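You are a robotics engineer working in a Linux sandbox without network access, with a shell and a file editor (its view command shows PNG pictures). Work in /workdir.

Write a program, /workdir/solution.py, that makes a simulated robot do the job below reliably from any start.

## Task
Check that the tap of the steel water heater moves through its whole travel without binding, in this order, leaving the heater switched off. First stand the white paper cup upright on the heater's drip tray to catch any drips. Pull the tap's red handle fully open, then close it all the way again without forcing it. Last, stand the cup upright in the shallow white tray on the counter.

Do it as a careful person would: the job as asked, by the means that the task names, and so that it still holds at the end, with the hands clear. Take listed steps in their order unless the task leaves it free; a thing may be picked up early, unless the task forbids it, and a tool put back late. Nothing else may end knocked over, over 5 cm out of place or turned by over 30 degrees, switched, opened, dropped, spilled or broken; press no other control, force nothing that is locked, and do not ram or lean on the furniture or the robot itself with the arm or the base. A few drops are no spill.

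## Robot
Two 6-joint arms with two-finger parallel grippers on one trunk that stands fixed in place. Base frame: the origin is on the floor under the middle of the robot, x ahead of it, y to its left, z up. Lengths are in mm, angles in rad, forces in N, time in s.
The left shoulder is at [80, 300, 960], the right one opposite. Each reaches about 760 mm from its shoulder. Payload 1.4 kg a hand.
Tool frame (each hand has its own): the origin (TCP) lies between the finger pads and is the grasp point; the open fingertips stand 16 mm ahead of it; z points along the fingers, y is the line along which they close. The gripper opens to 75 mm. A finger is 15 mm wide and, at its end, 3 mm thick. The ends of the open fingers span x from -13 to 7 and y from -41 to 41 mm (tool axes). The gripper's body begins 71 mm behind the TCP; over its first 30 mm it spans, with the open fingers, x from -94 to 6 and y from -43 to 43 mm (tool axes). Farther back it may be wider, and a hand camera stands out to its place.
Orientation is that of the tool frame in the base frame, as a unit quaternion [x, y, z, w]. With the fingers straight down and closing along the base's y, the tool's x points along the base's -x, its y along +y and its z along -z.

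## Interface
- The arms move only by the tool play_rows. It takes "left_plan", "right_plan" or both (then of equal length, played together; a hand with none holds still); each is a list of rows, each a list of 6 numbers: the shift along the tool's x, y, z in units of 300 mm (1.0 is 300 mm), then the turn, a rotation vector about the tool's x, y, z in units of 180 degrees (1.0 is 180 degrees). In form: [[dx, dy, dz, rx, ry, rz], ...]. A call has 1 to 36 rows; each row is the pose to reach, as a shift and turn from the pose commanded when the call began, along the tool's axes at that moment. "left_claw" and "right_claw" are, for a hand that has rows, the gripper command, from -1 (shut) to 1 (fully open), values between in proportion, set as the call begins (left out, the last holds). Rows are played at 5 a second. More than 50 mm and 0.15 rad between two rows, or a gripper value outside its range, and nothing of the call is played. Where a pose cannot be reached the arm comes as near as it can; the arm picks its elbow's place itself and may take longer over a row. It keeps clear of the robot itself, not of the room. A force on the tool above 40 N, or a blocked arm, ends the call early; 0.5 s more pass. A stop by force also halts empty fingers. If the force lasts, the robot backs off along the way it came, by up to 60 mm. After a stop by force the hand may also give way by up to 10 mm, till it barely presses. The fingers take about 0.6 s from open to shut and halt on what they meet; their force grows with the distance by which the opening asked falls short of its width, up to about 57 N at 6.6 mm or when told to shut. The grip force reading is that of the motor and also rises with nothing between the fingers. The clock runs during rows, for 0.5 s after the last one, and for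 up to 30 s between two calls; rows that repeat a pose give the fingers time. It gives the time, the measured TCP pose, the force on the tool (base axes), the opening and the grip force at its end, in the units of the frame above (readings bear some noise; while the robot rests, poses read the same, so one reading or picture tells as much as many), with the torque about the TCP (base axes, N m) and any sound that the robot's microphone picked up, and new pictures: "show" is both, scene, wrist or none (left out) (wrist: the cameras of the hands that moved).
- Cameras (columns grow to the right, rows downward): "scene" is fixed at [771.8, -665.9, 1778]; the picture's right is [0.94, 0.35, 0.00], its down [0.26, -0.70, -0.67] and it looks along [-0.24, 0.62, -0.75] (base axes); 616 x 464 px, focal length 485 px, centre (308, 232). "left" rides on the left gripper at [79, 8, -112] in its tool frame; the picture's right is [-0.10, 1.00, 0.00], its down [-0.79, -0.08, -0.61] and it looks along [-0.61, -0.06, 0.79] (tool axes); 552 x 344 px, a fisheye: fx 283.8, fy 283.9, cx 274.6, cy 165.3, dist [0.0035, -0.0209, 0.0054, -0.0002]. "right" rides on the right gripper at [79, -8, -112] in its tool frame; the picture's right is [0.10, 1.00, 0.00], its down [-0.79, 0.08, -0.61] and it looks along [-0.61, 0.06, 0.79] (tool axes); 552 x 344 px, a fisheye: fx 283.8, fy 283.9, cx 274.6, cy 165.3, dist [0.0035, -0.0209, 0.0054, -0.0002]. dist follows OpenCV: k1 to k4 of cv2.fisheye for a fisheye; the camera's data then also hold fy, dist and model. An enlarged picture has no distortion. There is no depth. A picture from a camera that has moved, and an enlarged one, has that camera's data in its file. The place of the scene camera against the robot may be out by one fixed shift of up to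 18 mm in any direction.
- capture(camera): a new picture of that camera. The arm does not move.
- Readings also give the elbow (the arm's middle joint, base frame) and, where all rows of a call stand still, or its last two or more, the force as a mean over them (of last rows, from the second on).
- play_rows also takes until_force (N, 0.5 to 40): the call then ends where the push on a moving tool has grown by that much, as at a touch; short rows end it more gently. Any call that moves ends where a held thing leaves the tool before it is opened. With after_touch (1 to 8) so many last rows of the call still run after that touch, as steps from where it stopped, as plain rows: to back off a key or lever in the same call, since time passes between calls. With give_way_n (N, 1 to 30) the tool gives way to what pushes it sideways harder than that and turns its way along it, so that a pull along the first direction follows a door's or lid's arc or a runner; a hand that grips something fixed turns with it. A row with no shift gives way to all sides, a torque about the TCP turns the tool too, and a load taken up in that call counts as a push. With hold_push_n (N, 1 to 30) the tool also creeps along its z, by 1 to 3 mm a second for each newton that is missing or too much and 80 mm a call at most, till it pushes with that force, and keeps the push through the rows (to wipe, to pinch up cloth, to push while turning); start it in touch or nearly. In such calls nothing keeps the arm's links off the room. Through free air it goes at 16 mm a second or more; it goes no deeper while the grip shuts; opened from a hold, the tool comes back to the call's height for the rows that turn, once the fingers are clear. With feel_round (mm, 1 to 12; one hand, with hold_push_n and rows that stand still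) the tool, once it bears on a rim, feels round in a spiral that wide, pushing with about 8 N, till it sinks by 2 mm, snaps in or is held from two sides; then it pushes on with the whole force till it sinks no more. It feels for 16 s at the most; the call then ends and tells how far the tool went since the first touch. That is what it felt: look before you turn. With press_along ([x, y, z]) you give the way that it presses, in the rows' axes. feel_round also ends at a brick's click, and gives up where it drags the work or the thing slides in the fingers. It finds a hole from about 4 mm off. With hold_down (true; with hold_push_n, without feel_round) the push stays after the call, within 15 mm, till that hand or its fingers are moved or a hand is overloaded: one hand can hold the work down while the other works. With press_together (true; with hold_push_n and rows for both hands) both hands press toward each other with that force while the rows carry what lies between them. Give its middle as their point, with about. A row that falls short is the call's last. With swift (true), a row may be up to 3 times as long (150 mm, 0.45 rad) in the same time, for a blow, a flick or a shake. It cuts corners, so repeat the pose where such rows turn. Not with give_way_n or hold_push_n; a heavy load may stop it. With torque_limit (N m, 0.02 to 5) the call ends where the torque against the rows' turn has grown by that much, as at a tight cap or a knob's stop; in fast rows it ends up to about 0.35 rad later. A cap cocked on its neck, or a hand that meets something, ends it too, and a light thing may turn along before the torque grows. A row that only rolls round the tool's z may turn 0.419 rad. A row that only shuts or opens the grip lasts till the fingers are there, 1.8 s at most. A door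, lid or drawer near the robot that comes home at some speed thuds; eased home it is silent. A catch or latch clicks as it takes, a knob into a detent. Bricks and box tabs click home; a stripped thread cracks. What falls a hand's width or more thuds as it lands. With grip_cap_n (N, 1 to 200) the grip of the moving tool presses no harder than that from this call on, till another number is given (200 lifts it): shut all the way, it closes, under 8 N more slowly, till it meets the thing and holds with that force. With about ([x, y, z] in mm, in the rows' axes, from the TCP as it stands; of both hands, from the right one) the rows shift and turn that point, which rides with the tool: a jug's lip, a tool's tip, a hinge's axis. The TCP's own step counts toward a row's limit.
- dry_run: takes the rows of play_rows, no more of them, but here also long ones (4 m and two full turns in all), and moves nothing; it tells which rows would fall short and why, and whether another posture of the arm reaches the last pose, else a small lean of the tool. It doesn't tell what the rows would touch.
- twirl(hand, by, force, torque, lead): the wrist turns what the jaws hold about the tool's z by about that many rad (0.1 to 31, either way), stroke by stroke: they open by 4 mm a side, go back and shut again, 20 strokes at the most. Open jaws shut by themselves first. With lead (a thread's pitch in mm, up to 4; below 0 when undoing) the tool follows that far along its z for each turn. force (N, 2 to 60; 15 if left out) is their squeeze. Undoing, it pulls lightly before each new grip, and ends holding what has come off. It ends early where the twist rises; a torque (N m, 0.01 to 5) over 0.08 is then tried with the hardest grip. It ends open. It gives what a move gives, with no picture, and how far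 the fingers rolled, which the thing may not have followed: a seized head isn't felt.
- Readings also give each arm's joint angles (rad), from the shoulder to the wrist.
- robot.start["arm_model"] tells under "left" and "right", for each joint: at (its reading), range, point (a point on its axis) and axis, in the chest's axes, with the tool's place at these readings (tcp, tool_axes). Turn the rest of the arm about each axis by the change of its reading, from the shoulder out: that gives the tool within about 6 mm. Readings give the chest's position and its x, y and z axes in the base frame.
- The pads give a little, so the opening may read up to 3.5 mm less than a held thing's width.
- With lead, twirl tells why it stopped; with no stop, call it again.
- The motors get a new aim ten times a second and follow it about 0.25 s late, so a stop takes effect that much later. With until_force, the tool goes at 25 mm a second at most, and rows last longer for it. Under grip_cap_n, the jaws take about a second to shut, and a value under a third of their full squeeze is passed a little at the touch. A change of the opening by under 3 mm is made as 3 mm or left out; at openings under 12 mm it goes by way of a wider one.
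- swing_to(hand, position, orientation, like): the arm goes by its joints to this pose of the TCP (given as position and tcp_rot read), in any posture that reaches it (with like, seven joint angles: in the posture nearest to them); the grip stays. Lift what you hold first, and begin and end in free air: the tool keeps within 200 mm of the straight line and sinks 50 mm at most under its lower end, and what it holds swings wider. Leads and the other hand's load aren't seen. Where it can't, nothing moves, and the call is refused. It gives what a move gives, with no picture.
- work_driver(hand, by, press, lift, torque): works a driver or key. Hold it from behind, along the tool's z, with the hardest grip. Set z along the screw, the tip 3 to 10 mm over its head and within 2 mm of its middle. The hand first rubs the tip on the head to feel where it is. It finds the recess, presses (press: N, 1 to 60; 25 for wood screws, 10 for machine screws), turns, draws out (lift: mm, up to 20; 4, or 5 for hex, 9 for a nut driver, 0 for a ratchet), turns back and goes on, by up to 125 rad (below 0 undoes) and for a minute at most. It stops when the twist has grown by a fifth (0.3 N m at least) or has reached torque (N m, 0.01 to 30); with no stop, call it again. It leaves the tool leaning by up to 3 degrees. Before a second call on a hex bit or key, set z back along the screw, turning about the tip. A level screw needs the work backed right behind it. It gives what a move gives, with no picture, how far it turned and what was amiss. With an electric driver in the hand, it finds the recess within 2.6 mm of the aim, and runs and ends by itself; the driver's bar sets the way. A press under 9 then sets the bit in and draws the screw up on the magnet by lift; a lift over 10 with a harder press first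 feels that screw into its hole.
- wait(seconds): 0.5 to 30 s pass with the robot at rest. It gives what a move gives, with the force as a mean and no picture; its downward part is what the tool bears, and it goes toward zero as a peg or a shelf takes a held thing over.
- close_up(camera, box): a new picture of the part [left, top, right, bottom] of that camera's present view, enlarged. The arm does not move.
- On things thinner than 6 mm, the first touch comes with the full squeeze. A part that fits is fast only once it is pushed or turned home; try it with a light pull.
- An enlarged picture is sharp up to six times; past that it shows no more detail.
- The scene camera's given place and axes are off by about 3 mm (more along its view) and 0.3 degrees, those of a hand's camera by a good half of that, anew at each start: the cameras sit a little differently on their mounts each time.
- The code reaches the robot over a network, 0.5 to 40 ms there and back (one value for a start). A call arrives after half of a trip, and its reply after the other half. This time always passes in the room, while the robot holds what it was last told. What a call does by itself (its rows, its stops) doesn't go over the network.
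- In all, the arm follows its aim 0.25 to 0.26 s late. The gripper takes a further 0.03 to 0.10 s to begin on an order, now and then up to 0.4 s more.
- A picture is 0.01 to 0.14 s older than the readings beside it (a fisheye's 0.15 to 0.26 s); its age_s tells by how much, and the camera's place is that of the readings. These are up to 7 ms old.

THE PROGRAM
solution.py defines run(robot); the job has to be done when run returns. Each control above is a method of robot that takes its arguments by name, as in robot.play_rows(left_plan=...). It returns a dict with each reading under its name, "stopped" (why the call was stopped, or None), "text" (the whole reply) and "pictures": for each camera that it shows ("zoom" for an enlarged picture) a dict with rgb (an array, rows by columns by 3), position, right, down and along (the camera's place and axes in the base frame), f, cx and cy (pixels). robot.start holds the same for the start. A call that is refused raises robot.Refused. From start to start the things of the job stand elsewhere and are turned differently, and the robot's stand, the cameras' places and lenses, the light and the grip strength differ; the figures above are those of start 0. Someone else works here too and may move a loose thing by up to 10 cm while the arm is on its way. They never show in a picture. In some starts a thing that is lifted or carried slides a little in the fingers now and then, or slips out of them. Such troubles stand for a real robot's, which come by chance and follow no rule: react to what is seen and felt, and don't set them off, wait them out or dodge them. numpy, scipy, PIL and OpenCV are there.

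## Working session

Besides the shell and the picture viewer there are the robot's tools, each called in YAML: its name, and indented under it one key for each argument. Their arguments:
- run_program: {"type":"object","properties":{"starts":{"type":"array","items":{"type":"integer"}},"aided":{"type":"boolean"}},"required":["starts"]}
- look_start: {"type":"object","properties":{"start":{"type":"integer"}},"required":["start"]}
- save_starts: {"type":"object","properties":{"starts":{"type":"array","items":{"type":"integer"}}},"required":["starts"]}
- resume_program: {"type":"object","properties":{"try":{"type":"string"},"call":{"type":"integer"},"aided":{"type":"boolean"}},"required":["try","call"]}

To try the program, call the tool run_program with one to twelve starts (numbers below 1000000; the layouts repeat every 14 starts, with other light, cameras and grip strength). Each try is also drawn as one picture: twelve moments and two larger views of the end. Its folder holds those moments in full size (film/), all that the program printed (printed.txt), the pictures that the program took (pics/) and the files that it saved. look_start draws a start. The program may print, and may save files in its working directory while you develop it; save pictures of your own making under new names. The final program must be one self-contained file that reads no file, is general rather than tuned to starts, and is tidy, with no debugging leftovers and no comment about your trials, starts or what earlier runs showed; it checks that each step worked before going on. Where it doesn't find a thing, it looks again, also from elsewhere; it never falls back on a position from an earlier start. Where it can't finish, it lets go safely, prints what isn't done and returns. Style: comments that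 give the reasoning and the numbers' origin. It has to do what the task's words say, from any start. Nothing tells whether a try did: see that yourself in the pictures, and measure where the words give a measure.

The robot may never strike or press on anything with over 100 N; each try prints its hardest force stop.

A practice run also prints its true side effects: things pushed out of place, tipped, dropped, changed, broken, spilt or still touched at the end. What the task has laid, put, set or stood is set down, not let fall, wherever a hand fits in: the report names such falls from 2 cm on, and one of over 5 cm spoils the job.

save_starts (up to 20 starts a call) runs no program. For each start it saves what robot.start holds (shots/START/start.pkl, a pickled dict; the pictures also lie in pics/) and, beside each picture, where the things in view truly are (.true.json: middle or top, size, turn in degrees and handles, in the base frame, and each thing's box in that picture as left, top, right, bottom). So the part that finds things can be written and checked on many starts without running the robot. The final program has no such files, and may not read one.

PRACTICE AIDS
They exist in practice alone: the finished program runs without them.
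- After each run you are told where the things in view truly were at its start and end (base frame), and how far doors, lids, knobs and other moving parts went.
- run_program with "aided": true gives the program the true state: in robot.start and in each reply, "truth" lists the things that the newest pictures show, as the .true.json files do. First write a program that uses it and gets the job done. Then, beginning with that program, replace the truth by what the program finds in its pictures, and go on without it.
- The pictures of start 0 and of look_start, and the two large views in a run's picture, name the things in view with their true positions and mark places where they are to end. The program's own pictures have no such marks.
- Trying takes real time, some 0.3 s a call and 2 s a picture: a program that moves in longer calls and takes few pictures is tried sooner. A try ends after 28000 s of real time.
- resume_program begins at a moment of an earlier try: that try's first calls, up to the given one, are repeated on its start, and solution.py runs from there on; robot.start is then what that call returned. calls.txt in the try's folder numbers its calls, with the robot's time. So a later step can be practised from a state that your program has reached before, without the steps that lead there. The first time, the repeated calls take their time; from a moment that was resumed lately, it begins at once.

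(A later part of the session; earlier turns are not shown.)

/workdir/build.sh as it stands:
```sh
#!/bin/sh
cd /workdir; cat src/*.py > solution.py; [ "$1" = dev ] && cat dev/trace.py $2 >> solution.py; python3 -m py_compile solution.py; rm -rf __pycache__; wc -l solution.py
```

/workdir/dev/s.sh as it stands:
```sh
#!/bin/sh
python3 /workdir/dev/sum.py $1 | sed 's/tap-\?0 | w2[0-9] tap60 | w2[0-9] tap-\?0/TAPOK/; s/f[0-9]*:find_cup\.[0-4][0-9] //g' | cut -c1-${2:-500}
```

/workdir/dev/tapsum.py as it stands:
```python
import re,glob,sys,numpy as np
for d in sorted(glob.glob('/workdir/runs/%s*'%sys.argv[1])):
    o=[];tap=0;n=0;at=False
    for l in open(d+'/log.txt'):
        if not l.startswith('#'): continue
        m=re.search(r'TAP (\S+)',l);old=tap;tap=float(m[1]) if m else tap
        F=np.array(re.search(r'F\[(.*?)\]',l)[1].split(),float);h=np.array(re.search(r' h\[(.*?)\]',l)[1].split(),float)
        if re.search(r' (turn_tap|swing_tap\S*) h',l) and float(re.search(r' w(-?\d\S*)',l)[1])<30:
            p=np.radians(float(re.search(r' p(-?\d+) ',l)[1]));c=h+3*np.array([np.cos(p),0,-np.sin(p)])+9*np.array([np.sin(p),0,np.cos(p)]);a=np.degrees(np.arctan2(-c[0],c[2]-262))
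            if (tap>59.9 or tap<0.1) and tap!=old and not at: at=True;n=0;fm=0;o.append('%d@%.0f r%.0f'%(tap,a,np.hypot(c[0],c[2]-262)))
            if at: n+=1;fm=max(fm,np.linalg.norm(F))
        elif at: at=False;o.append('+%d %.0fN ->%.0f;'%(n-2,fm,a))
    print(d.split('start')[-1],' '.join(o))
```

```bash
cd /workdir && rm -rf src_v4; cp -r src src_v4; dev/s.sh 021 900 | sed 's/stopped in row[^*|]*//g; s/!#[0-9]* left hand out of[^(]*//' | grep -E "^(78|92|106|97|72|88)" | cut -c1-420; grep -B12 -A6 "SETBACK _p" runs/021_start78/log.txt | cut -c1-140
```

```text
72: 340s | L p30 w6.3 mv3 z23..42 t4 w6.2 put(-45,3) d0 t0 TAPOK handtrayf29.81 MOVED61@pick<move f32:sight_cup.34 **sight_cup<pick<move the cup is not to be seen** handtrayf42.83 | R p30 w7.8 mv3 z21..54 t5 w7.8 put(-72,-414) d2 t0 handtrayf71.68
78: 290s | L p15 w8.3 mv7 z20..47 t8 w8.1 put(-47,6) d1 t0 tap-0 | w21 **_p<turn_tap the left arm stopped: ** !#71 | w24 tap59 | w24 tap60 | w24 tap0 | L p18 w8.3 mv6 z10..42 t10 w6.4 put(-170,-323) d4 t0
88: 291s JUMP31@f12 | L p20 w8.3 mv5 z26..50 t8 w8.1 put(-37,8) d1 t0 TAPOK | R p24 w8.1 mv4 z20..61 t5 w8.1 put(23,-341) d0 t0
92: 263s | L p17 w7.3 mv9 z14..45 t12 w6.3 put(-40,8) d1 t0 TAPOK | L p18 w7.6 mv1 z20..53 t4 w6.9 put(-174,-323) d0 t0
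97: 312s | L p30 w7.4 mv4 **_p<set_jaws<let_go the left arm stopped: out of reach** (row 1 z19..47 t5 w7.0 put(-34,4) d0 t0 TAPOK | R p18 w7.7 mv4 **_p<settle<carry the right arm stopped: ** !#146 | R p24 w6.1 mv5 z19..61 t9 w6.3 put(11,-418) d0 t0
106: 241s | L p17 w9.5 mv3 z17..43 t9 w7.0 put(-46,6) d0 t0 TAPOK | L p18 w7.8 mv4 z16..48 t5 w7.5 put(-175,-324) d1 t0
#59 95s l turn_tap h[-28 -3 316] y-7 p-17 lag[5 -3 -11][1 1 1] F[10 -2 1] w21.6 g17 TAP 26.2
#60 97s l turn_tap h[-38 -2 311] y-7 p-17 lag[6 -2 -11][1 1 2] F[11 -2 1] w21.6 g18 TAP 33.9
#61 98s l turn_tap h[-47 -2 304] y-7 p-16 lag[6 -2 -11][1 1 2] F[12 -2 0] w21.8 g19 TAP 42.3
#62 100s l turn_tap h[-57 -1 293] y-7 p-16 lag[5 -2 -13][1 1 3] F[13 -4 1] w22.1 g21 TAP 51.4
#63 101s l turn_tap h[-58 -1 292] y-7 p-17 lag[5 -1 -12][1 1 3] F[14 -5 1] w22.1 g21 TAP 52.3
#64 102s l turn_tap h[-59 -1 289] y-7 p-16 lag[5 -1 -12][1 1 4] F[14 -5 1] w22.1 g21 TAP 54.1
#65 103s l turn_tap h[-60 -0 289] y-7 p-17 lag[6 -1 -11][1 1 3] F[15 -5 1] w22.3 g22 TAP 54.9
#66 104s l turn_tap h[-61 -0 287] y-7 p-17 lag[6 -1 -10][1 1 4] F[15 -6 2] w22.3 g22 TAP 55.9
#67 106s l turn_tap h[-62 -0 286] y-7 p-17 lag[6 -1 -9][1 1 4] F[15 -5 2] w22.3 g22 TAP 57.2
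#68 107s l turn_tap h[-63 -0 283] y-7 p-17 lag[6 -0 -10][1 1 4] F[16 -6 2] w22.3 g22 TAP 59.0
#69 108s l turn_tap h[-64 -0 282] y-7 p-17 lag[6 -1 -9][1 1 4] F[17 -5 1] w22.3 g23 TAP 59.9
#70 109s l turn_tap h[-65 -0 282] y-7 p-17 lag[7 -1 -7][1 1 4] F[21 -7 2] w22.4 g22 TAP 60.0
  SETBACK _p<turn_tap the left arm stopped: stopped in row 3 (left hand): the held thing left the tool; the commanded pose is now the measur
#71 111s l turn_tap h[-69 -0 271] y-6 p-16 lag[0 0 0][-0 0 0] F[-1 -0 1] w0.0 g24 TAP 58.5 stopped in row 3 (left hand): the held thing left
#72 112s l recover h[-69 -0 271] y-6 p-16 lag[0 0 0][0 0 -0] F[1 0 0] w0.0 g25
#73 114s l set_jaws<recover h[-69 -0 271] y-6 p-16 lag[0 0 0][-0 0 0] F[-0 0 0] w26.0 g0
#74 117s l recover h[-139 7 325] y-7 p-19 lag[3 -0 -5][0 1 -0] F[4 -1 0] w26.0 g0 TAP 57.8
  f15 FIT handle_model read_tap 0.94 [ -0.1   0.1 262.1] axis [-48.4  -0. ] turn [  0.  -57.7  -0. ] 0.1s
#76 120s l travel<face<face_tap h[-192 48 325] y-14 p10 lag[1 -2 -7][-0 0 1] F[1 -1 -2] w26.0 g0
```

```bash
cd /workdir && grep -E "turn_tap" runs/021_start78/log.txt | tail -8 | cut -c1-140; python3 dev/tapsum.py 021 | cut -c1-200; grep -E "FIT" runs/021_start88/log.txt | sed -n '3,14p' | cut -c1-125
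```

```text
#129 201s l turn_tap h[-7 1 345] y-6 p-18 lag[-3 1 9][-0 -1 -0] F[-9 3 -3] w23.0 g16 TAP 3.5
#130 202s l turn_tap h[-4 1 346] y-6 p-18 lag[-3 1 11][-0 -1 -0] F[-9 2 -1] w23.0 g17 TAP 0.8
#131 204s l turn_tap h[-3 2 348] y-6 p-17 lag[-5 2 12][-1 -0 0] F[-14 3 -2] w22.8 g17 TAP -0.0
#132 205s l turn_tap h[-2 3 350] y-6 p-17 lag[-6 3 14][-1 -0 0] F[-14 4 -2] w23.0 g18
#133 206s l turn_tap h[-2 3 350] y-6 p-17 lag[-7 2 15][-1 -0 0] F[-14 3 -3] w22.8 g18
#134 207s l turn_tap h[-2 2 350] y-6 p-18 lag[0 -0 0][-0 -0 -0] F[8 -2 1] w22.8 g17 TAP 0.3
#135 209s l set_jaws<turn_tap h[-2 2 346] y-6 p-17 lag[0 -0 -4][-0 0 0] F[-4 1 -3] w49.8 g0
#136 211s l turn_tap h[-68 11 340] y-6 p-17 lag[4 2 -6][0 0 -0] F[5 -1 2] w49.8 g0
102 60@64 r91 +1 8N ->64; 0@-4 r91 +4 24N ->-6;
106 60@63 r76 +1 25N ->63; 0@2 r95 +2 19N ->1;
72 60@63 r91 +1 10N ->63; 0@-3 r89 +2 19N ->-3;
73 60@63 r90 +1 15N ->63; 0@-2 r86 +3 22N ->-3;
74 60@63 r90 +2 11N ->63; 0@-6 r92 +3 18N ->-8;
78 60@66 r71 +0 22N ->75; 60@60 r87 +2 18N ->60; 0@2 r96 +2 15N ->1;
80 60@63 r86 +2 13N ->62; 0@0 r92 +2 19N ->0;
83 60@61 r88 +1 15N ->61; 0@-1 r87 +2 19N ->-2;
85 60@62 r90 +1 12N ->62; 0@-1 r88 +3 19N ->-3;
88 60@63 r88 +2 15N ->63; 0@-7 r95 +2 20N ->-7;
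92 60@62 r77 +1 21N ->62; 0@1 r94 +3 17N ->-1;
97 60@62 r88 +2 15N ->62; 0@-5 r92 +4 18N ->-8;
  f03 FIT cup_model scene_fits<find_cup<is_stood 0.41 [-98.7 -41.8 129. ] axis [-0.  0.] turn [-0. -0. -0.] 0.5s
  f04 FIT cup_model scene_fits<find_cup<is_stood 0.32 [-98.7 -60.  129.1] axis [-0.1 -0. ] turn [ 0.  -0.1  0. ] 0.2s
  f05 FIT cup_model scene_fits<find_cup<is_stood 0.41 [ 29.2 574.3 104.9] axis [-0.  0.] turn [-0. -0.  0.] 0.5s
  f06 FIT cup_model scene_fits<find_cup<is_stood 0.24 [ 33.4 589.2 104.8] axis [ 0. -0.] turn [0. 0. 0.] 0.1s
  f07 FIT cup_model scene_fits<find_cup<is_stood 0.40 [ -98.7 -113.9  129.1] axis [-0.  0.] turn [-0. -0. -0.] 0.5s
  f08 FIT cup_model scene_fits<find_cup<is_stood 0.32 [-98.6 -98.7 129.1] axis [-0.  0.] turn [-0. -0. -0.] 0.1s
  f09 FIT model sight_heater<bring<find_cup 0.87 [0.9 1.9 2.7] axis [ 0.3 -2.7] turn [2.7 0.3 0. ] 0.6s
  f10 FIT cup_model find_cup<is_stood<cup_under_spout 0.70 [ 80.8 324.7 100.5] axis [-0.3 -0.3] turn [ 0.3 -0.3 -0. ] 0.5s
  f11 FIT model sight_heater<bring<move 0.80 [ 22.6 -22.5  23.7] axis [-5.2 -0.4] turn [ 0.5 -5.2 -2. ] 0.7s
  f12 FIT cup_model sight_cup<move 0.76 [ 98.8 348.1 111.2] axis [-0.5 -0.8] turn [ 0.8 -0.5 -0. ] 0.5s
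  f13 FIT cup_model sight_cup<pick<move 0.71 [ 97.8 347.8 113. ] axis [-0.5  0.7] turn [-0.7 -0.5 -0. ] 0.2s
  f14 FIT cup_model sight_grip<carry<move 0.68 [ 91.5 351.6 136.3] axis [-7.9 -2.8] turn [ 0.5 -8.5 33. ] 0.4s
```

```bash
cd /workdir && ./build.sh && cp solution.py dev/solution_v4.py && grep -n -i -E "truth|trial|open\(|pickle|debug|start [0-9]" solution.py; awk 'length>100' solution.py
```

```text
1345 solution.py
```

run_program:
  starts: [112,113,114,115,116,117,118,119,120,121,122,124]

```text
start 112: the program ran to its end; ended at 235 s after 155 calls; force stops 0; side effects: none; picture: runs/022_start112/film.png
truly, at the start (base frame, mm): paper cup middle [511.0, 311.0, 913.0], turned 160.0 degrees; hot water drip tray top [660.0, 20.0, 884.0], turned -90.0 degrees; hot water tap middle [700.0, 20.0, 1182.0], turned to 0.0 degrees (shut 0.0, open 60.0); tasting tray top [603.0, -277.0, 864.0], turned 30.0 degrees; tasting tray middle [603.0, -277.0, 875.0], turned 30.0 degrees
truly, at the end (base frame, mm): paper cup middle [612.0, -276.0, 917.0], turned 116.0 degrees; hot water drip tray top [660.0, 20.0, 884.0], turned -90.0 degrees; hot water tap middle [700.0, 20.0, 1182.0], turned to -0.0 degrees (shut 0.0, open 60.0); tasting tray middle [603.0, -277.0, 875.0], turned 30.0 degrees
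truly, parts that move: hot water tap turns from 0 (shut) to 60 (open) degrees: 0 at the start, 0 to 60 on the way, -0 at the end; instant water heater power switch turns from 0 (shut) to 90 (open) degrees: 0 at the start, 0 to 0 on the way, 0 at the end; soy sauce pump plunger slides from 0 (shut) to 13 (open) mm: -0 at the start, -0 to -0 on the way, -0 at the end; dial turns from 0 (shut) to 355 (open) degrees: 0 at the start, 0 to 0 on the way, 0 at the end
Done: the tap moved through its whole travel and is shut again.

start 113: the program ran to its end; ended at 251 s after 166 calls; force stops 0; side effects: none; picture: runs/022_start113/film.png
truly, at the start (base frame, mm): paper cup middle [550.0, 425.0, 913.0], turned -106.0 degrees; hot water drip tray top [660.0, 70.0, 884.0], turned -90.0 degrees; hot water tap middle [700.0, 70.0, 1182.0], turned to 0.0 degrees (shut 0.0, open 60.0); tasting tray top [688.0, -267.0, 864.0], turned 145.0 degrees; tasting tray middle [688.0, -267.0, 875.0], turned 145.0 degrees; sauce dish middle [590.0, 750.0, 874.0], turned 180.0 degrees; soy sauce pump plunger middle [696.0, 590.0, 1064.0], slid to -0.0 (shut 0.0, open 13.0); sauce cupboard door middle [479.0, -201.0, 471.0], turned to 0.0 degrees (shut 0.0, open 105.0); sauce dish middle [710.0, 750.0, 874.0], turned 180.0 degrees
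truly, at the end (base frame, mm): paper cup middle [697.0, -254.0, 917.0], turned -164.0 degrees; hot water drip tray top [660.0, 70.0, 884.0], turned -90.0 degrees; hot water tap middle [700.0, 70.0, 1182.0], turned to -0.0 degrees (shut 0.0, open 60.0); tasting tray top [688.0, -267.0, 864.0], turned 145.0 degrees; tasting tray middle [688.0, -267.0, 875.0], turned 145.0 degrees; sauce dish middle [590.0, 750.0, 874.0], turned 180.0 degrees; soy sauce pump plunger middle [696.0, 590.0, 1064.0], slid to -0.0 (shut 0.0, open 13.0); sauce cupboard door middle [479.0, -201.0, 471.0], turned to 0.0 degrees (shut 0.0, open 105.0); sauce dish middle [710.0, 750.0, 874.0], turned 180.0 degrees
truly, parts that move: hot water tap turns from 0 (shut) to 60 (open) degrees: 0 at the start, 0 to 60 on the way, -0 at the end; soy sauce pump plunger slides from 0 (shut) to 13 (open) mm: -0 at the start, -0 to -0 on the way, -0 at the end; sauce cupboard door turns from 0 (shut) to 105 (open) degrees: 0 at the start, 0 to 0 on the way, 0 at the end; instant water heater power switch turns from 0 (shut) to 90 (open) degrees: 0 at the start, 0 to 0 on the way, 0 at the end; dial turns from 0 (shut) to 355 (open) degrees: 0 at the start, 0 to 0 on the way, 0 at the end
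Done: the tap moved through its whole travel and is shut again.

start 114: the program ran to its end; ended at 256 s after 171 calls; force stops 0; side effects: none; picture: runs/022_start114/film.png
truly, at the start (base frame, mm): paper cup middle [591.0, 303.0, 913.0], turned -141.0 degrees; hot water drip tray top [660.0, 120.0, 884.0], turned -90.0 degrees; hot water tap middle [700.0, 120.0, 1182.0], turned to 0.0 degrees (shut 0.0, open 60.0); tasting tray top [618.0, -290.0, 864.0], turned 171.0 degrees; tasting tray middle [618.0, -290.0, 875.0], turned 171.0 degrees; noodle boiler power switch middle [487.0, -635.0, 920.0], turned to 0.0 degrees (shut 0.0, open 90.0); tasting bowl middle [629.0, 294.0, 515.0], turned -88.0 degrees; sauce cupboard door middle [479.0, -151.0, 471.0], turned to 0.0 degrees (shut 0.0, open 105.0)
truly, at the end (base frame, mm): paper cup middle [543.0, -242.0, 917.0], turned -156.0 degrees; hot water drip tray top [660.0, 120.0, 884.0], turned -90.0 degrees; hot water tap middle [700.0, 120.0, 1182.0], turned to -0.0 degrees (shut 0.0, open 60.0); tasting tray top [618.0, -290.0, 864.0], turned 171.0 degrees; tasting tray middle [618.0, -290.0, 875.0], turned 171.0 degrees; noodle boiler power switch middle [487.0, -635.0, 920.0], turned to 0.0 degrees (shut 0.0, open 90.0); tasting bowl middle [629.0, 294.0, 515.0], turned -88.0 degrees; sauce cupboard door middle [479.0, -151.0, 471.0], turned to 0.0 degrees (shut 0.0, open 105.0)
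truly, parts that move: hot water tap turns from 0 (shut) to 60 (open) degrees: 0 at the start, 0 to 60 on the way, -0 at the end; noodle boiler power switch turns from 0 (shut) to 90 (open) degrees: 0 at the start, 0 to 0 on the way, 0 at the end; sauce cupboard door turns from 0 (shut) to 105 (open) degrees: 0 at the start, 0 to 0 on the way, 0 at the end; instant water heater power switch turns from 0 (shut) to 90 (open) degrees: 0 at the start, 0 to 0 on the way, 0 at the end; soy sauce pump plunger slides from 0 (shut) to 13 (open) mm: -0 at the start, -0 to -0 on the way, -0 at the end; dial turns from 0 (shut) to 355 (open) degrees: 0 at the start, 0 to 0 on the way, 0 at the end
Done: the tap moved through its whole travel and is shut again.

start 115: the program ran to its end; ended at 240 s after 157 calls; force stops 0; side effects: none; picture: runs/022_start115/film.png
truly, at the start (base frame, mm): paper cup middle [694.0, 245.0, 913.0], turned -99.0 degrees; hot water drip tray top [660.0, 70.0, 884.0], turned -90.0 degrees; hot water tap middle [700.0, 70.0, 1182.0], turned to 0.0 degrees (shut 0.0, open 60.0); tasting tray top [615.0, -333.0, 864.0], turned 20.0 degrees; tasting tray middle [615.0, -333.0, 875.0], turned 20.0 degrees; noodle boiler power switch middle [487.0, -685.0, 920.0], turned to 0.0 degrees (shut 0.0, open 90.0); sauce cupboard door middle [479.0, -201.0, 471.0], turned to 0.0 degrees (shut 0.0, open 105.0); tasting bowl middle [629.0, 244.0, 515.0], turned -88.0 degrees
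truly, at the end (base frame, mm): paper cup middle [630.0, -338.0, 917.0], turned -135.0 degrees; hot water drip tray top [660.0, 70.0, 884.0], turned -90.0 degrees; hot water tap middle [700.0, 70.0, 1182.0], turned to -0.0 degrees (shut 0.0, open 60.0); tasting tray top [615.0, -333.0, 864.0], turned 20.0 degrees; tasting tray middle [615.0, -333.0, 875.0], turned 20.0 degrees; noodle boiler power switch middle [487.0, -685.0, 920.0], turned to 0.0 degrees (shut 0.0, open 90.0); sauce cupboard door middle [479.0, -201.0, 471.0], turned to 0.0 degrees (shut 0.0, open 105.0); tasting bowl middle [629.0, 244.0, 515.0], turned -88.0 degrees
truly, parts that move: hot water tap turns from 0 (shut) to 60 (open) degrees: 0 at the start, 0 to 60 on the way, -0 at the end; noodle boiler power switch turns from 0 (shut) to 90 (open) degrees: 0 at the start, 0 to 0 on the way, 0 at the end; sauce cupboard door turns from 0 (shut) to 105 (open) degrees: 0 at the start, 0 to 0 on the way, 0 at the end; instant water heater power switch turns from 0 (shut) to 90 (open) degrees: 0 at the start, 0 to 0 on the way, 0 at the end; soy sauce pump plunger slides from 0 (shut) to 13 (open) mm: -0 at the start, -0 to -0 on the way, -0 at the end; dial turns from 0 (shut) to 355 (open) degrees: 0 at the start, 0 to 0 on the way, 0 at the end; noodle boiler left basket lift slides from 0 (shut) to 165 (open) mm: 0 at the start, 0 to 0 on the way, 0 at the end
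Done: the tap moved through its whole travel and is shut again.

start 116: the program ran to its end; ended at 293 s after 185 calls; force stops 0; side effects: none; picture: runs/022_start116/film.png
truly, at the start (base frame, mm): paper cup middle [794.0, 363.0, 913.0], turned -97.0 degrees; hot water drip tray top [660.0, 20.0, 884.0], turned -90.0 degrees; hot water tap middle [700.0, 20.0, 1182.0], turned to 0.0 degrees (shut 0.0, open 60.0); tasting tray top [768.0, -323.0, 864.0], turned -16.0 degrees; tasting tray middle [768.0, -323.0, 875.0], turned -16.0 degrees; soy sauce pump plunger middle [696.0, 540.0, 1064.0], slid to -0.0 (shut 0.0, open 13.0); sauce cupboard door middle [479.0, -251.0, 471.0], turned to 0.0 degrees (shut 0.0, open 105.0); sauce dish middle [590.0, 700.0, 874.0], turned 180.0 degrees; tasting bowl middle [628.0, 397.0, 515.0], turned -87.0 degrees
truly, at the end (base frame, mm): paper cup middle [725.0, -321.0, 917.0], turned -162.0 degrees; hot water drip tray top [660.0, 20.0, 884.0], turned -90.0 degrees; hot water tap middle [700.0, 20.0, 1182.0], turned to -0.0 degrees (shut 0.0, open 60.0); tasting tray top [768.0, -323.0, 864.0], turned -16.0 degrees; tasting tray middle [768.0, -323.0, 875.0], turned -16.0 degrees; soy sauce pump plunger middle [696.0, 540.0, 1064.0], slid to -0.0 (shut 0.0, open 13.0); sauce cupboard door middle [479.0, -251.0, 471.0], turned to 0.0 degrees (shut 0.0, open 105.0); sauce dish middle [590.0, 700.0, 874.0], turned 180.0 degrees; tasting bowl middle [628.0, 397.0, 515.0], turned -87.0 degrees
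truly, parts that move: hot water tap turns from 0 (shut) to 60 (open) degrees: 0 at the start, 0 to 60 on the way, -0 at the end; soy sauce pump plunger slides from 0 (shut) to 13 (open) mm: -0 at the start, -0 to -0 on the way, -0 at the end; sauce cupboard door turns from 0 (shut) to 105 (open) degrees: 0 at the start, 0 to 0 on the way, 0 at the end; instant water heater power switch turns from 0 (shut) to 90 (open) degrees: 0 at the start, 0 to 0 on the way, 0 at the end; dial turns from 0 (shut) to 355 (open) degrees: 0 at the start, 0 to 0 on the way, 0 at the end; noodle boiler left basket lift slides from 0 (shut) to 165 (open) mm: 0 at the start, 0 to 0 on the way, 0 at the end
Setback: the cup is not to be seen
Done: the tap moved through its whole travel and is shut again.

start 117: the program ran to its end; ended at 233 s after 156 calls; force stops 0; side effects: none; picture: runs/022_start117/film.png
truly, at the start (base frame, mm): paper cup middle [499.0, 247.0, 913.0], turned -3.0 degrees; hot water drip tray top [660.0, 70.0, 884.0], turned -90.0 degrees; hot water tap middle [700.0, 70.0, 1182.0], turned to 0.0 degrees (shut 0.0, open 60.0); tasting tray top [636.0, -301.0, 864.0], turned 86.0 degrees; tasting tray middle [636.0, -301.0, 875.0], turned 86.0 degrees; sauce cupboard door middle [479.0, -201.0, 471.0], turned to 0.0 degrees (shut 0.0, open 105.0)
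truly, at the end (base frame, mm): paper cup middle [650.0, -301.0, 917.0], turned -46.0 degrees; hot water drip tray top [660.0, 70.0, 884.0], turned -90.0 degrees; hot water tap middle [700.0, 70.0, 1182.0], turned to -0.0 degrees (shut 0.0, open 60.0); tasting tray top [636.0, -301.0, 864.0], turned 86.0 degrees; tasting tray middle [636.0, -301.0, 875.0], turned 86.0 degrees; sauce cupboard door middle [479.0, -201.0, 471.0], turned to 0.0 degrees (shut 0.0, open 105.0)
truly, parts that move: hot water tap turns from 0 (shut) to 60 (open) degrees: 0 at the start, 0 to 60 on the way, -0 at the end; sauce cupboard door turns from 0 (shut) to 105 (open) degrees: 0 at the start, 0 to 0 on the way, 0 at the end; instant water heater power switch turns from 0 (shut) to 90 (open) degrees: 0 at the start, 0 to 0 on the way, 0 at the end; soy sauce pump plunger slides from 0 (shut) to 13 (open) mm: -0 at the start, -0 to -0 on the way, -0 at the end; dial turns from 0 (shut) to 355 (open) degrees: 0 at the start, 0 to 0 on the way, 0 at the end
Done: the tap moved through its whole travel and is shut again.

start 118: the program ran to its end; ended at 267 s after 170 calls; force stops 0; side effects: none; picture: runs/022_start118/film.png
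truly, at the start (base frame, mm): paper cup middle [555.0, 431.0, 913.0], turned 14.0 degrees; hot water drip tray top [660.0, 70.0, 884.0], turned -90.0 degrees; hot water tap middle [700.0, 70.0, 1182.0], turned to 0.0 degrees (shut 0.0, open 60.0); tasting tray top [597.0, -230.0, 864.0], turned -11.0 degrees; tasting tray middle [597.0, -230.0, 875.0], turned -11.0 degrees; sauce dish middle [590.0, 750.0, 874.0], turned 180.0 degrees; sauce cupboard door middle [479.0, -201.0, 471.0], turned to 0.0 degrees (shut 0.0, open 105.0); soy sauce pump plunger middle [696.0, 590.0, 1064.0], slid to -0.0 (shut 0.0, open 13.0)
truly, at the end (base frame, mm): paper cup middle [535.0, -185.0, 917.0], turned -21.0 degrees; hot water drip tray top [660.0, 70.0, 884.0], turned -90.0 degrees; hot water tap middle [700.0, 70.0, 1182.0], turned to -0.0 degrees (shut 0.0, open 60.0); tasting tray middle [597.0, -230.0, 875.0], turned -11.0 degrees; sauce dish middle [590.0, 750.0, 874.0], turned 180.0 degrees; sauce cupboard door middle [479.0, -201.0, 471.0], turned to 0.0 degrees (shut 0.0, open 105.0); soy sauce pump plunger middle [696.0, 590.0, 1064.0], slid to -0.0 (shut 0.0, open 13.0)
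truly, parts that move: hot water tap turns from 0 (shut) to 60 (open) degrees: 0 at the start, 0 to 60 on the way, -0 at the end; sauce cupboard door turns from 0 (shut) to 105 (open) degrees: 0 at the start, 0 to 0 on the way, 0 at the end; soy sauce pump plunger slides from 0 (shut) to 13 (open) mm: -0 at the start, -0 to -0 on the way, -0 at the end; instant water heater power switch turns from 0 (shut) to 90 (open) degrees: 0 at the start, 0 to 0 on the way, 0 at the end; dial turns from 0 (shut) to 355 (open) degrees: 0 at the start, 0 to 0 on the way, 0 at the end
Setback: the cup is not to be seen
Done: the tap moved through its whole travel and is shut again.

start 119: the program ran to its end; ended at 325 s after 205 calls; force stops 0; side effects: none; picture: runs/022_start119/film.png
truly, at the start (base frame, mm): paper cup middle [548.0, 358.0, 913.0], turned 168.0 degrees; hot water drip tray top [660.0, 120.0, 884.0], turned -90.0 degrees; hot water tap middle [700.0, 120.0, 1182.0], turned to 0.0 degrees (shut 0.0, open 60.0); tasting tray top [582.0, -242.0, 864.0], turned -37.0 degrees; tasting tray middle [582.0, -242.0, 875.0], turned -37.0 degrees; sauce dish middle [590.0, 800.0, 874.0], turned 180.0 degrees; noodle boiler power switch middle [487.0, -635.0, 920.0], turned to 0.0 degrees (shut 0.0, open 90.0)
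truly, at the end (base frame, mm): paper cup middle [594.0, -245.0, 917.0], turned 13.0 degrees; hot water drip tray top [660.0, 120.0, 884.0], turned -90.0 degrees; hot water tap middle [700.0, 120.0, 1182.0], turned to -0.0 degrees (shut 0.0, open 60.0); tasting tray top [582.0, -242.0, 864.0], turned -37.0 degrees; tasting tray middle [582.0, -242.0, 875.0], turned -37.0 degrees; noodle boiler power switch middle [487.0, -635.0, 920.0], turned to 0.0 degrees (shut 0.0, open 90.0); sauce dish middle [590.0, 800.0, 874.0], turned 180.0 degrees
truly, parts that move: hot water tap turns from 0 (shut) to 60 (open) degrees: 0 at the start, 0 to 60 on the way, -0 at the end; noodle boiler power switch turns from 0 (shut) to 90 (open) degrees: 0 at the start, 0 to 0 on the way, 0 at the end; instant water heater power switch turns from 0 (shut) to 90 (open) degrees: 0 at the start, 0 to 0 on the way, 0 at the end; soy sauce pump plunger slides from 0 (shut) to 13 (open) mm: -0 at the start, -0 to -0 on the way, -0 at the end; dial turns from 0 (shut) to 355 (open) degrees: 0 at the start, 0 to 0 on the way, 0 at the end
Setback: the left arm stopped: stopped in row 4 (left hand): the held thing left the tool; the commanded pose is now the measured one
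Done: the tap moved through its whole travel and is shut again.

start 120: the program ran to its end; ended at 239 s after 158 calls; force stops 0; side effects: none; picture: runs/022_start120/film.png
truly, at the start (base frame, mm): paper cup middle [778.0, 360.0, 913.0], turned -147.0 degrees; hot water drip tray top [710.0, 120.0, 884.0], turned -90.0 degrees; hot water tap middle [750.0, 120.0, 1182.0], turned to 0.0 degrees (shut 0.0, open 60.0); tasting tray top [642.0, -258.0, 864.0], turned 167.0 degrees; tasting tray middle [642.0, -258.0, 875.0], turned 167.0 degrees; noodle boiler power switch middle [537.0, -635.0, 920.0], turned to 0.0 degrees (shut 0.0, open 90.0)
truly, at the end (base frame, mm): paper cup middle [581.0, -206.0, 917.0], turned 174.0 degrees; hot water drip tray top [710.0, 120.0, 884.0], turned -90.0 degrees; hot water tap middle [750.0, 120.0, 1182.0], turned to -0.0 degrees (shut 0.0, open 60.0); tasting tray top [642.0, -258.0, 864.0], turned 167.0 degrees; tasting tray middle [642.0, -258.0, 875.0], turned 167.0 degrees; noodle boiler power switch middle [537.0, -635.0, 920.0], turned to 0.0 degrees (shut 0.0, open 90.0)
truly, parts that move: hot water tap turns from 0 (shut) to 60 (open) degrees: 0 at the start, 0 to 60 on the way, -0 at the end; noodle boiler power switch turns from 0 (shut) to 90 (open) degrees: 0 at the start, 0 to 0 on the way, 0 at the end; instant water heater power switch turns from 0 (shut) to 90 (open) degrees: 0 at the start, 0 to 0 on the way, 0 at the end; soy sauce pump plunger slides from 0 (shut) to 13 (open) mm: -0 at the start, -0 to -0 on the way, -0 at the end; dial turns from 0 (shut) to 355 (open) degrees: 0 at the start, 0 to 0 on the way, 0 at the end
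Done: the tap moved through its whole travel and is shut again.

start 121: the program ran to its end; ended at 275 s after 179 calls; force stops 0; side effects: none; picture: runs/022_start121/film.png
truly, at the start (base frame, mm): paper cup middle [544.0, 350.0, 913.0], turned -103.0 degrees; hot water drip tray top [660.0, 20.0, 884.0], turned -90.0 degrees; hot water tap middle [700.0, 20.0, 1182.0], turned to 0.0 degrees (shut 0.0, open 60.0); tasting tray top [712.0, -336.0, 864.0], turned -8.0 degrees; sauce dish middle [590.0, 700.0, 874.0], turned 180.0 degrees; tasting tray middle [712.0, -336.0, 875.0], turned -8.0 degrees; soy sauce pump plunger middle [696.0, 540.0, 1064.0], slid to -0.0 (shut 0.0, open 13.0); sauce dish middle [710.0, 700.0, 874.0], turned 180.0 degrees; sauce cupboard door middle [479.0, -251.0, 471.0], turned to 0.0 degrees (shut 0.0, open 105.0)
truly, at the end (base frame, mm): paper cup middle [703.0, -336.0, 917.0], turned -163.0 degrees; hot water drip tray top [660.0, 20.0, 884.0], turned -90.0 degrees; hot water tap middle [700.0, 20.0, 1182.0], turned to 0.0 degrees (shut 0.0, open 60.0); tasting tray top [712.0, -336.0, 864.0], turned -8.0 degrees; sauce dish middle [590.0, 700.0, 874.0], turned 180.0 degrees; tasting tray middle [712.0, -336.0, 875.0], turned -8.0 degrees; soy sauce pump plunger middle [696.0, 540.0, 1064.0], slid to -0.0 (shut 0.0, open 13.0); sauce dish middle [710.0, 700.0, 874.0], turned 180.0 degrees; sauce cupboard door middle [479.0, -251.0, 471.0], turned to 0.0 degrees (shut 0.0, open 105.0)
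truly, parts that move: hot water tap turns from 0 (shut) to 60 (open) degrees: 0 at the start, 0 to 60 on the way, 0 at the end; soy sauce pump plunger slides from 0 (shut) to 13 (open) mm: -0 at the start, -0 to -0 on the way, -0 at the end; sauce cupboard door turns from 0 (shut) to 105 (open) degrees: 0 at the start, 0 to 0 on the way, 0 at the end; instant water heater power switch turns from 0 (shut) to 90 (open) degrees: 0 at the start, 0 to 0 on the way, 0 at the end; dial turns from 0 (shut) to 355 (open) degrees: 0 at the start, 0 to 0 on the way, 0 at the end; noodle boiler left basket lift slides from 0 (shut) to 165 (open) mm: 0 at the start, 0 to 0 on the way, 0 at the end
Setback: the cup is not to be seen
Done: the tap moved through its whole travel and is shut again.

start 122: the program ran to its end; ended at 266 s after 173 calls; force stops 0; side effects: none; picture: runs/022_start122/film.png
truly, at the start (base frame, mm): paper cup middle [710.0, 297.0, 913.0], turned 42.0 degrees; hot water drip tray top [660.0, 70.0, 884.0], turned -90.0 degrees; hot water tap middle [700.0, 70.0, 1182.0], turned to 0.0 degrees (shut 0.0, open 60.0); tasting tray top [696.0, -280.0, 864.0], turned 100.0 degrees; tasting tray middle [696.0, -280.0, 875.0], turned 100.0 degrees; sauce cupboard door middle [479.0, -201.0, 471.0], turned to 0.0 degrees (shut 0.0, open 105.0); tasting bowl middle [629.0, 244.0, 515.0], turned -88.0 degrees
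truly, at the end (base frame, mm): paper cup middle [698.0, -264.0, 917.0], turned 16.0 degrees; hot water drip tray top [660.0, 70.0, 884.0], turned -90.0 degrees; hot water tap middle [700.0, 70.0, 1182.0], turned to -0.0 degrees (shut 0.0, open 60.0); tasting tray top [696.0, -280.0, 864.0], turned 100.0 degrees; tasting tray middle [696.0, -280.0, 875.0], turned 100.0 degrees; sauce cupboard door middle [479.0, -201.0, 471.0], turned to 0.0 degrees (shut 0.0, open 105.0)
truly, parts that move: hot water tap turns from 0 (shut) to 60 (open) degrees: 0 at the start, 0 to 60 on the way, -0 at the end; sauce cupboard door turns from 0 (shut) to 105 (open) degrees: 0 at the start, 0 to 0 on the way, 0 at the end; instant water heater power switch turns from 0 (shut) to 90 (open) degrees: 0 at the start, 0 to 0 on the way, 0 at the end; soy sauce pump plunger slides from 0 (shut) to 13 (open) mm: -0 at the start, -0 to -0 on the way, -0 at the end; dial turns from 0 (shut) to 355 (open) degrees: 0 at the start, 0 to 0 on the way, 0 at the end; noodle boiler left basket lift slides from 0 (shut) to 165 (open) mm: 0 at the start, 0 to 0 on the way, 0 at the end
Setback: the cup is not to be seen
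Done: the tap moved through its whole travel and is shut again.

start 124: the program ran to its end; ended at 262 s after 173 calls; force stops 0; side effects: none; picture: runs/022_start124/film.png
truly, at the start (base frame, mm): paper cup middle [562.0, 523.0, 913.0], turned -41.0 degrees; hot water drip tray top [660.0, 120.0, 884.0], turned -90.0 degrees; hot water tap middle [700.0, 120.0, 1182.0], turned to 0.0 degrees (shut 0.0, open 60.0); tasting tray top [659.0, -221.0, 864.0], turned -75.0 degrees; tasting tray middle [659.0, -221.0, 875.0], turned -75.0 degrees; noodle boiler power switch middle [487.0, -635.0, 920.0], turned to 0.0 degrees (shut 0.0, open 90.0); sauce dish middle [590.0, 800.0, 874.0], turned 180.0 degrees; sauce cupboard door middle [479.0, -151.0, 471.0], turned to 0.0 degrees (shut 0.0, open 105.0)
truly, at the end (base frame, mm): paper cup middle [601.0, -158.0, 917.0], turned -83.0 degrees; hot water drip tray top [660.0, 120.0, 884.0], turned -90.0 degrees; hot water tap middle [700.0, 120.0, 1182.0], turned to -0.0 degrees (shut 0.0, open 60.0); tasting tray top [659.0, -221.0, 864.0], turned -75.0 degrees; tasting tray middle [659.0, -221.0, 875.0], turned -75.0 degrees; noodle boiler power switch middle [487.0, -635.0, 920.0], turned to 0.0 degrees (shut 0.0, open 90.0); sauce dish middle [590.0, 800.0, 874.0], turned 180.0 degrees; sauce cupboard door middle [479.0, -151.0, 471.0], turned to 0.0 degrees (shut 0.0, open 105.0)
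truly, parts that move: hot water tap turns from 0 (shut) to 60 (open) degrees: 0 at the start, 0 to 60 on the way, -0 at the end; noodle boiler power switch turns from 0 (shut) to 90 (open) degrees: 0 at the start, 0 to 0 on the way, 0 at the end; sauce cupboard door turns from 0 (shut) to 105 (open) degrees: 0 at the start, 0 to 0 on the way, 0 at the end; instant water heater power switch turns from 0 (shut) to 90 (open) degrees: 0 at the start, 0 to 0 on the way, 0 at the end; soy sauce pump plunger slides from 0 (shut) to 13 (open) mm: -0 at the start, -0 to -0 on the way, -0 at the end; dial turns from 0 (shut) to 355 (open) degrees: 0 at the start, 0 to 0 on the way, 0 at the end
Done: the tap moved through its whole travel and is shut again.
```

run_program:
  starts: [123]

```text
start 123: the program ran to its end; ended at 309 s after 196 calls; force stops 0; side effects: none; picture: runs/023_start123/film.png
truly, at the start (base frame, mm): paper cup middle [501.0, 482.0, 913.0], turned -131.0 degrees; hot water drip tray top [660.0, 120.0, 884.0], turned -90.0 degrees; hot water tap middle [700.0, 120.0, 1182.0], turned to 0.0 degrees (shut 0.0, open 60.0); tasting tray top [616.0, -288.0, 864.0], turned 81.0 degrees; tasting tray middle [616.0, -288.0, 875.0], turned 81.0 degrees; sauce dish middle [590.0, 800.0, 874.0], turned 180.0 degrees; sauce cupboard door middle [479.0, -151.0, 471.0], turned to 0.0 degrees (shut 0.0, open 105.0)
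truly, at the end (base frame, mm): paper cup middle [590.0, -219.0, 917.0], turned -172.0 degrees; hot water drip tray top [660.0, 120.0, 884.0], turned -90.0 degrees; hot water tap middle [700.0, 120.0, 1182.0], turned to -0.0 degrees (shut 0.0, open 60.0); tasting tray top [616.0, -288.0, 864.0], turned 81.0 degrees; tasting tray middle [616.0, -288.0, 875.0], turned 81.0 degrees; noodle boiler power switch middle [487.0, -635.0, 920.0], turned to 0.0 degrees (shut 0.0, open 90.0); sauce dish middle [590.0, 800.0, 874.0], turned 180.0 degrees; sauce cupboard door middle [479.0, -151.0, 471.0], turned to 0.0 degrees (shut 0.0, open 105.0)
truly, parts that move: hot water tap turns from 0 (shut) to 60 (open) degrees: 0 at the start, 0 to 60 on the way, -0 at the end; sauce cupboard door turns from 0 (shut) to 105 (open) degrees: 0 at the start, 0 to 0 on the way, 0 at the end; instant water heater power switch turns from 0 (shut) to 90 (open) degrees: 0 at the start, 0 to 0 on the way, 0 at the end; soy sauce pump plunger slides from 0 (shut) to 13 (open) mm: -0 at the start, -0 to -0 on the way, -0 at the end; dial turns from 0 (shut) to 355 (open) degrees: 0 at the start, 0 to 0 on the way, 0 at the end; noodle boiler power switch turns from 0 (shut) to 90 (open) degrees: 0 at the start, 0 to 0 on the way, 0 at the end
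Done: the tap moved through its whole travel and is shut again.
```

```bash
cd /workdir && cmp solution.py dev/solution_v4.py && echo same && ls runs | tail -15 && cat runs/022_start119/printed.txt && ls runs/022_start119 runs/022_start119/film runs/022_start119/pics | head -150
```

```text
same
021_start92
021_start97
022_start112
022_start113
022_start114
022_start115
022_start116
022_start117
022_start118
022_start119
022_start120
022_start121
022_start122
022_start124
023_start123
Setback: the left arm stopped: stopped in row 4 (left hand): the held thing left the tool; the commanded pose is now the measured one
Done: the tap moved through its whole travel and is shut again.
runs/022_start119:
calls.txt
film
film.png
pics
printed.txt
solution.py

runs/022_start119/film:
00_0s.png
01_16s.png
02_45s.png
03_67s.png
04_92s.png
05_115s.png
06_151s.png
07_172s.png
08_217s.png
09_236s.png
10_301s.png
11_325s.png

runs/022_start119/pics:
000_left.json
000_left.png
000_right.json
000_right.png
000_scene.json
000_scene.png
001_scene.json
001_scene.png
002_zoom.json
002_zoom.png
003_scene.json
003_scene.png
004_zoom.json
004_zoom.png
008_zoom.json
008_zoom.png
010_zoom.json
010_zoom.png
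014_zoom.json
014_zoom.png
023_zoom.json
023_zoom.png
034_zoom.json
034_zoom.png
053_zoom.json
053_zoom.png
054_zoom.json
054_zoom.png
058_zoom.json
058_zoom.png
062_zoom.json
062_zoom.png
090_zoom.json
090_zoom.png
091_zoom.json
091_zoom.png
094_zoom.json
094_zoom.png
098_zoom.json
098_zoom.png
129_zoom.json
129_zoom.png
133_scene.json
133_scene.png
134_zoom.json
134_zoom.png
135_scene.json
135_scene.png
136_zoom.json
136_zoom.png
140_zoom.json
140_zoom.png
142_zoom.json
142_zoom.png
146_zoom.json
146_zoom.png
155_zoom.json
155_zoom.png
169_scene.json
169_scene.png
170_zoom.json
170_zoom.png
171_zoom.json
171_zoom.png
172_zoom.json
172_zoom.png
173_scene.json
173_scene.png
174_zoom.json
174_zoom.png
175_scene.json
175_scene.png
176_zoom.json
176_zoom.png
179_zoom.json
179_zoom.png
182_zoom.json
182_zoom.png
185_zoom.json
185_zoom.png
194_zoom.json
194_zoom.png
204_scene.json
204_scene.png
205_zoom.json
205_zoom.png
206_zoom.json
206_zoom.png
223_scene.json
223_scene.png
224_zoom.json
224_zoom.png
225_zoom.json
225_zoom.png
226_zoom.json
226_zoom.png
227_scene.json
227_scene.png
228_zoom.json
228_zoom.png
229_zoom.json
229_zoom.png
230_zoom.json
230_zoom.png
233_zoom.json
233_zoom.png
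235_right.json
235_right.png
239_scene.json
239_scene.png
240_zoom.json
240_zoom.png
```

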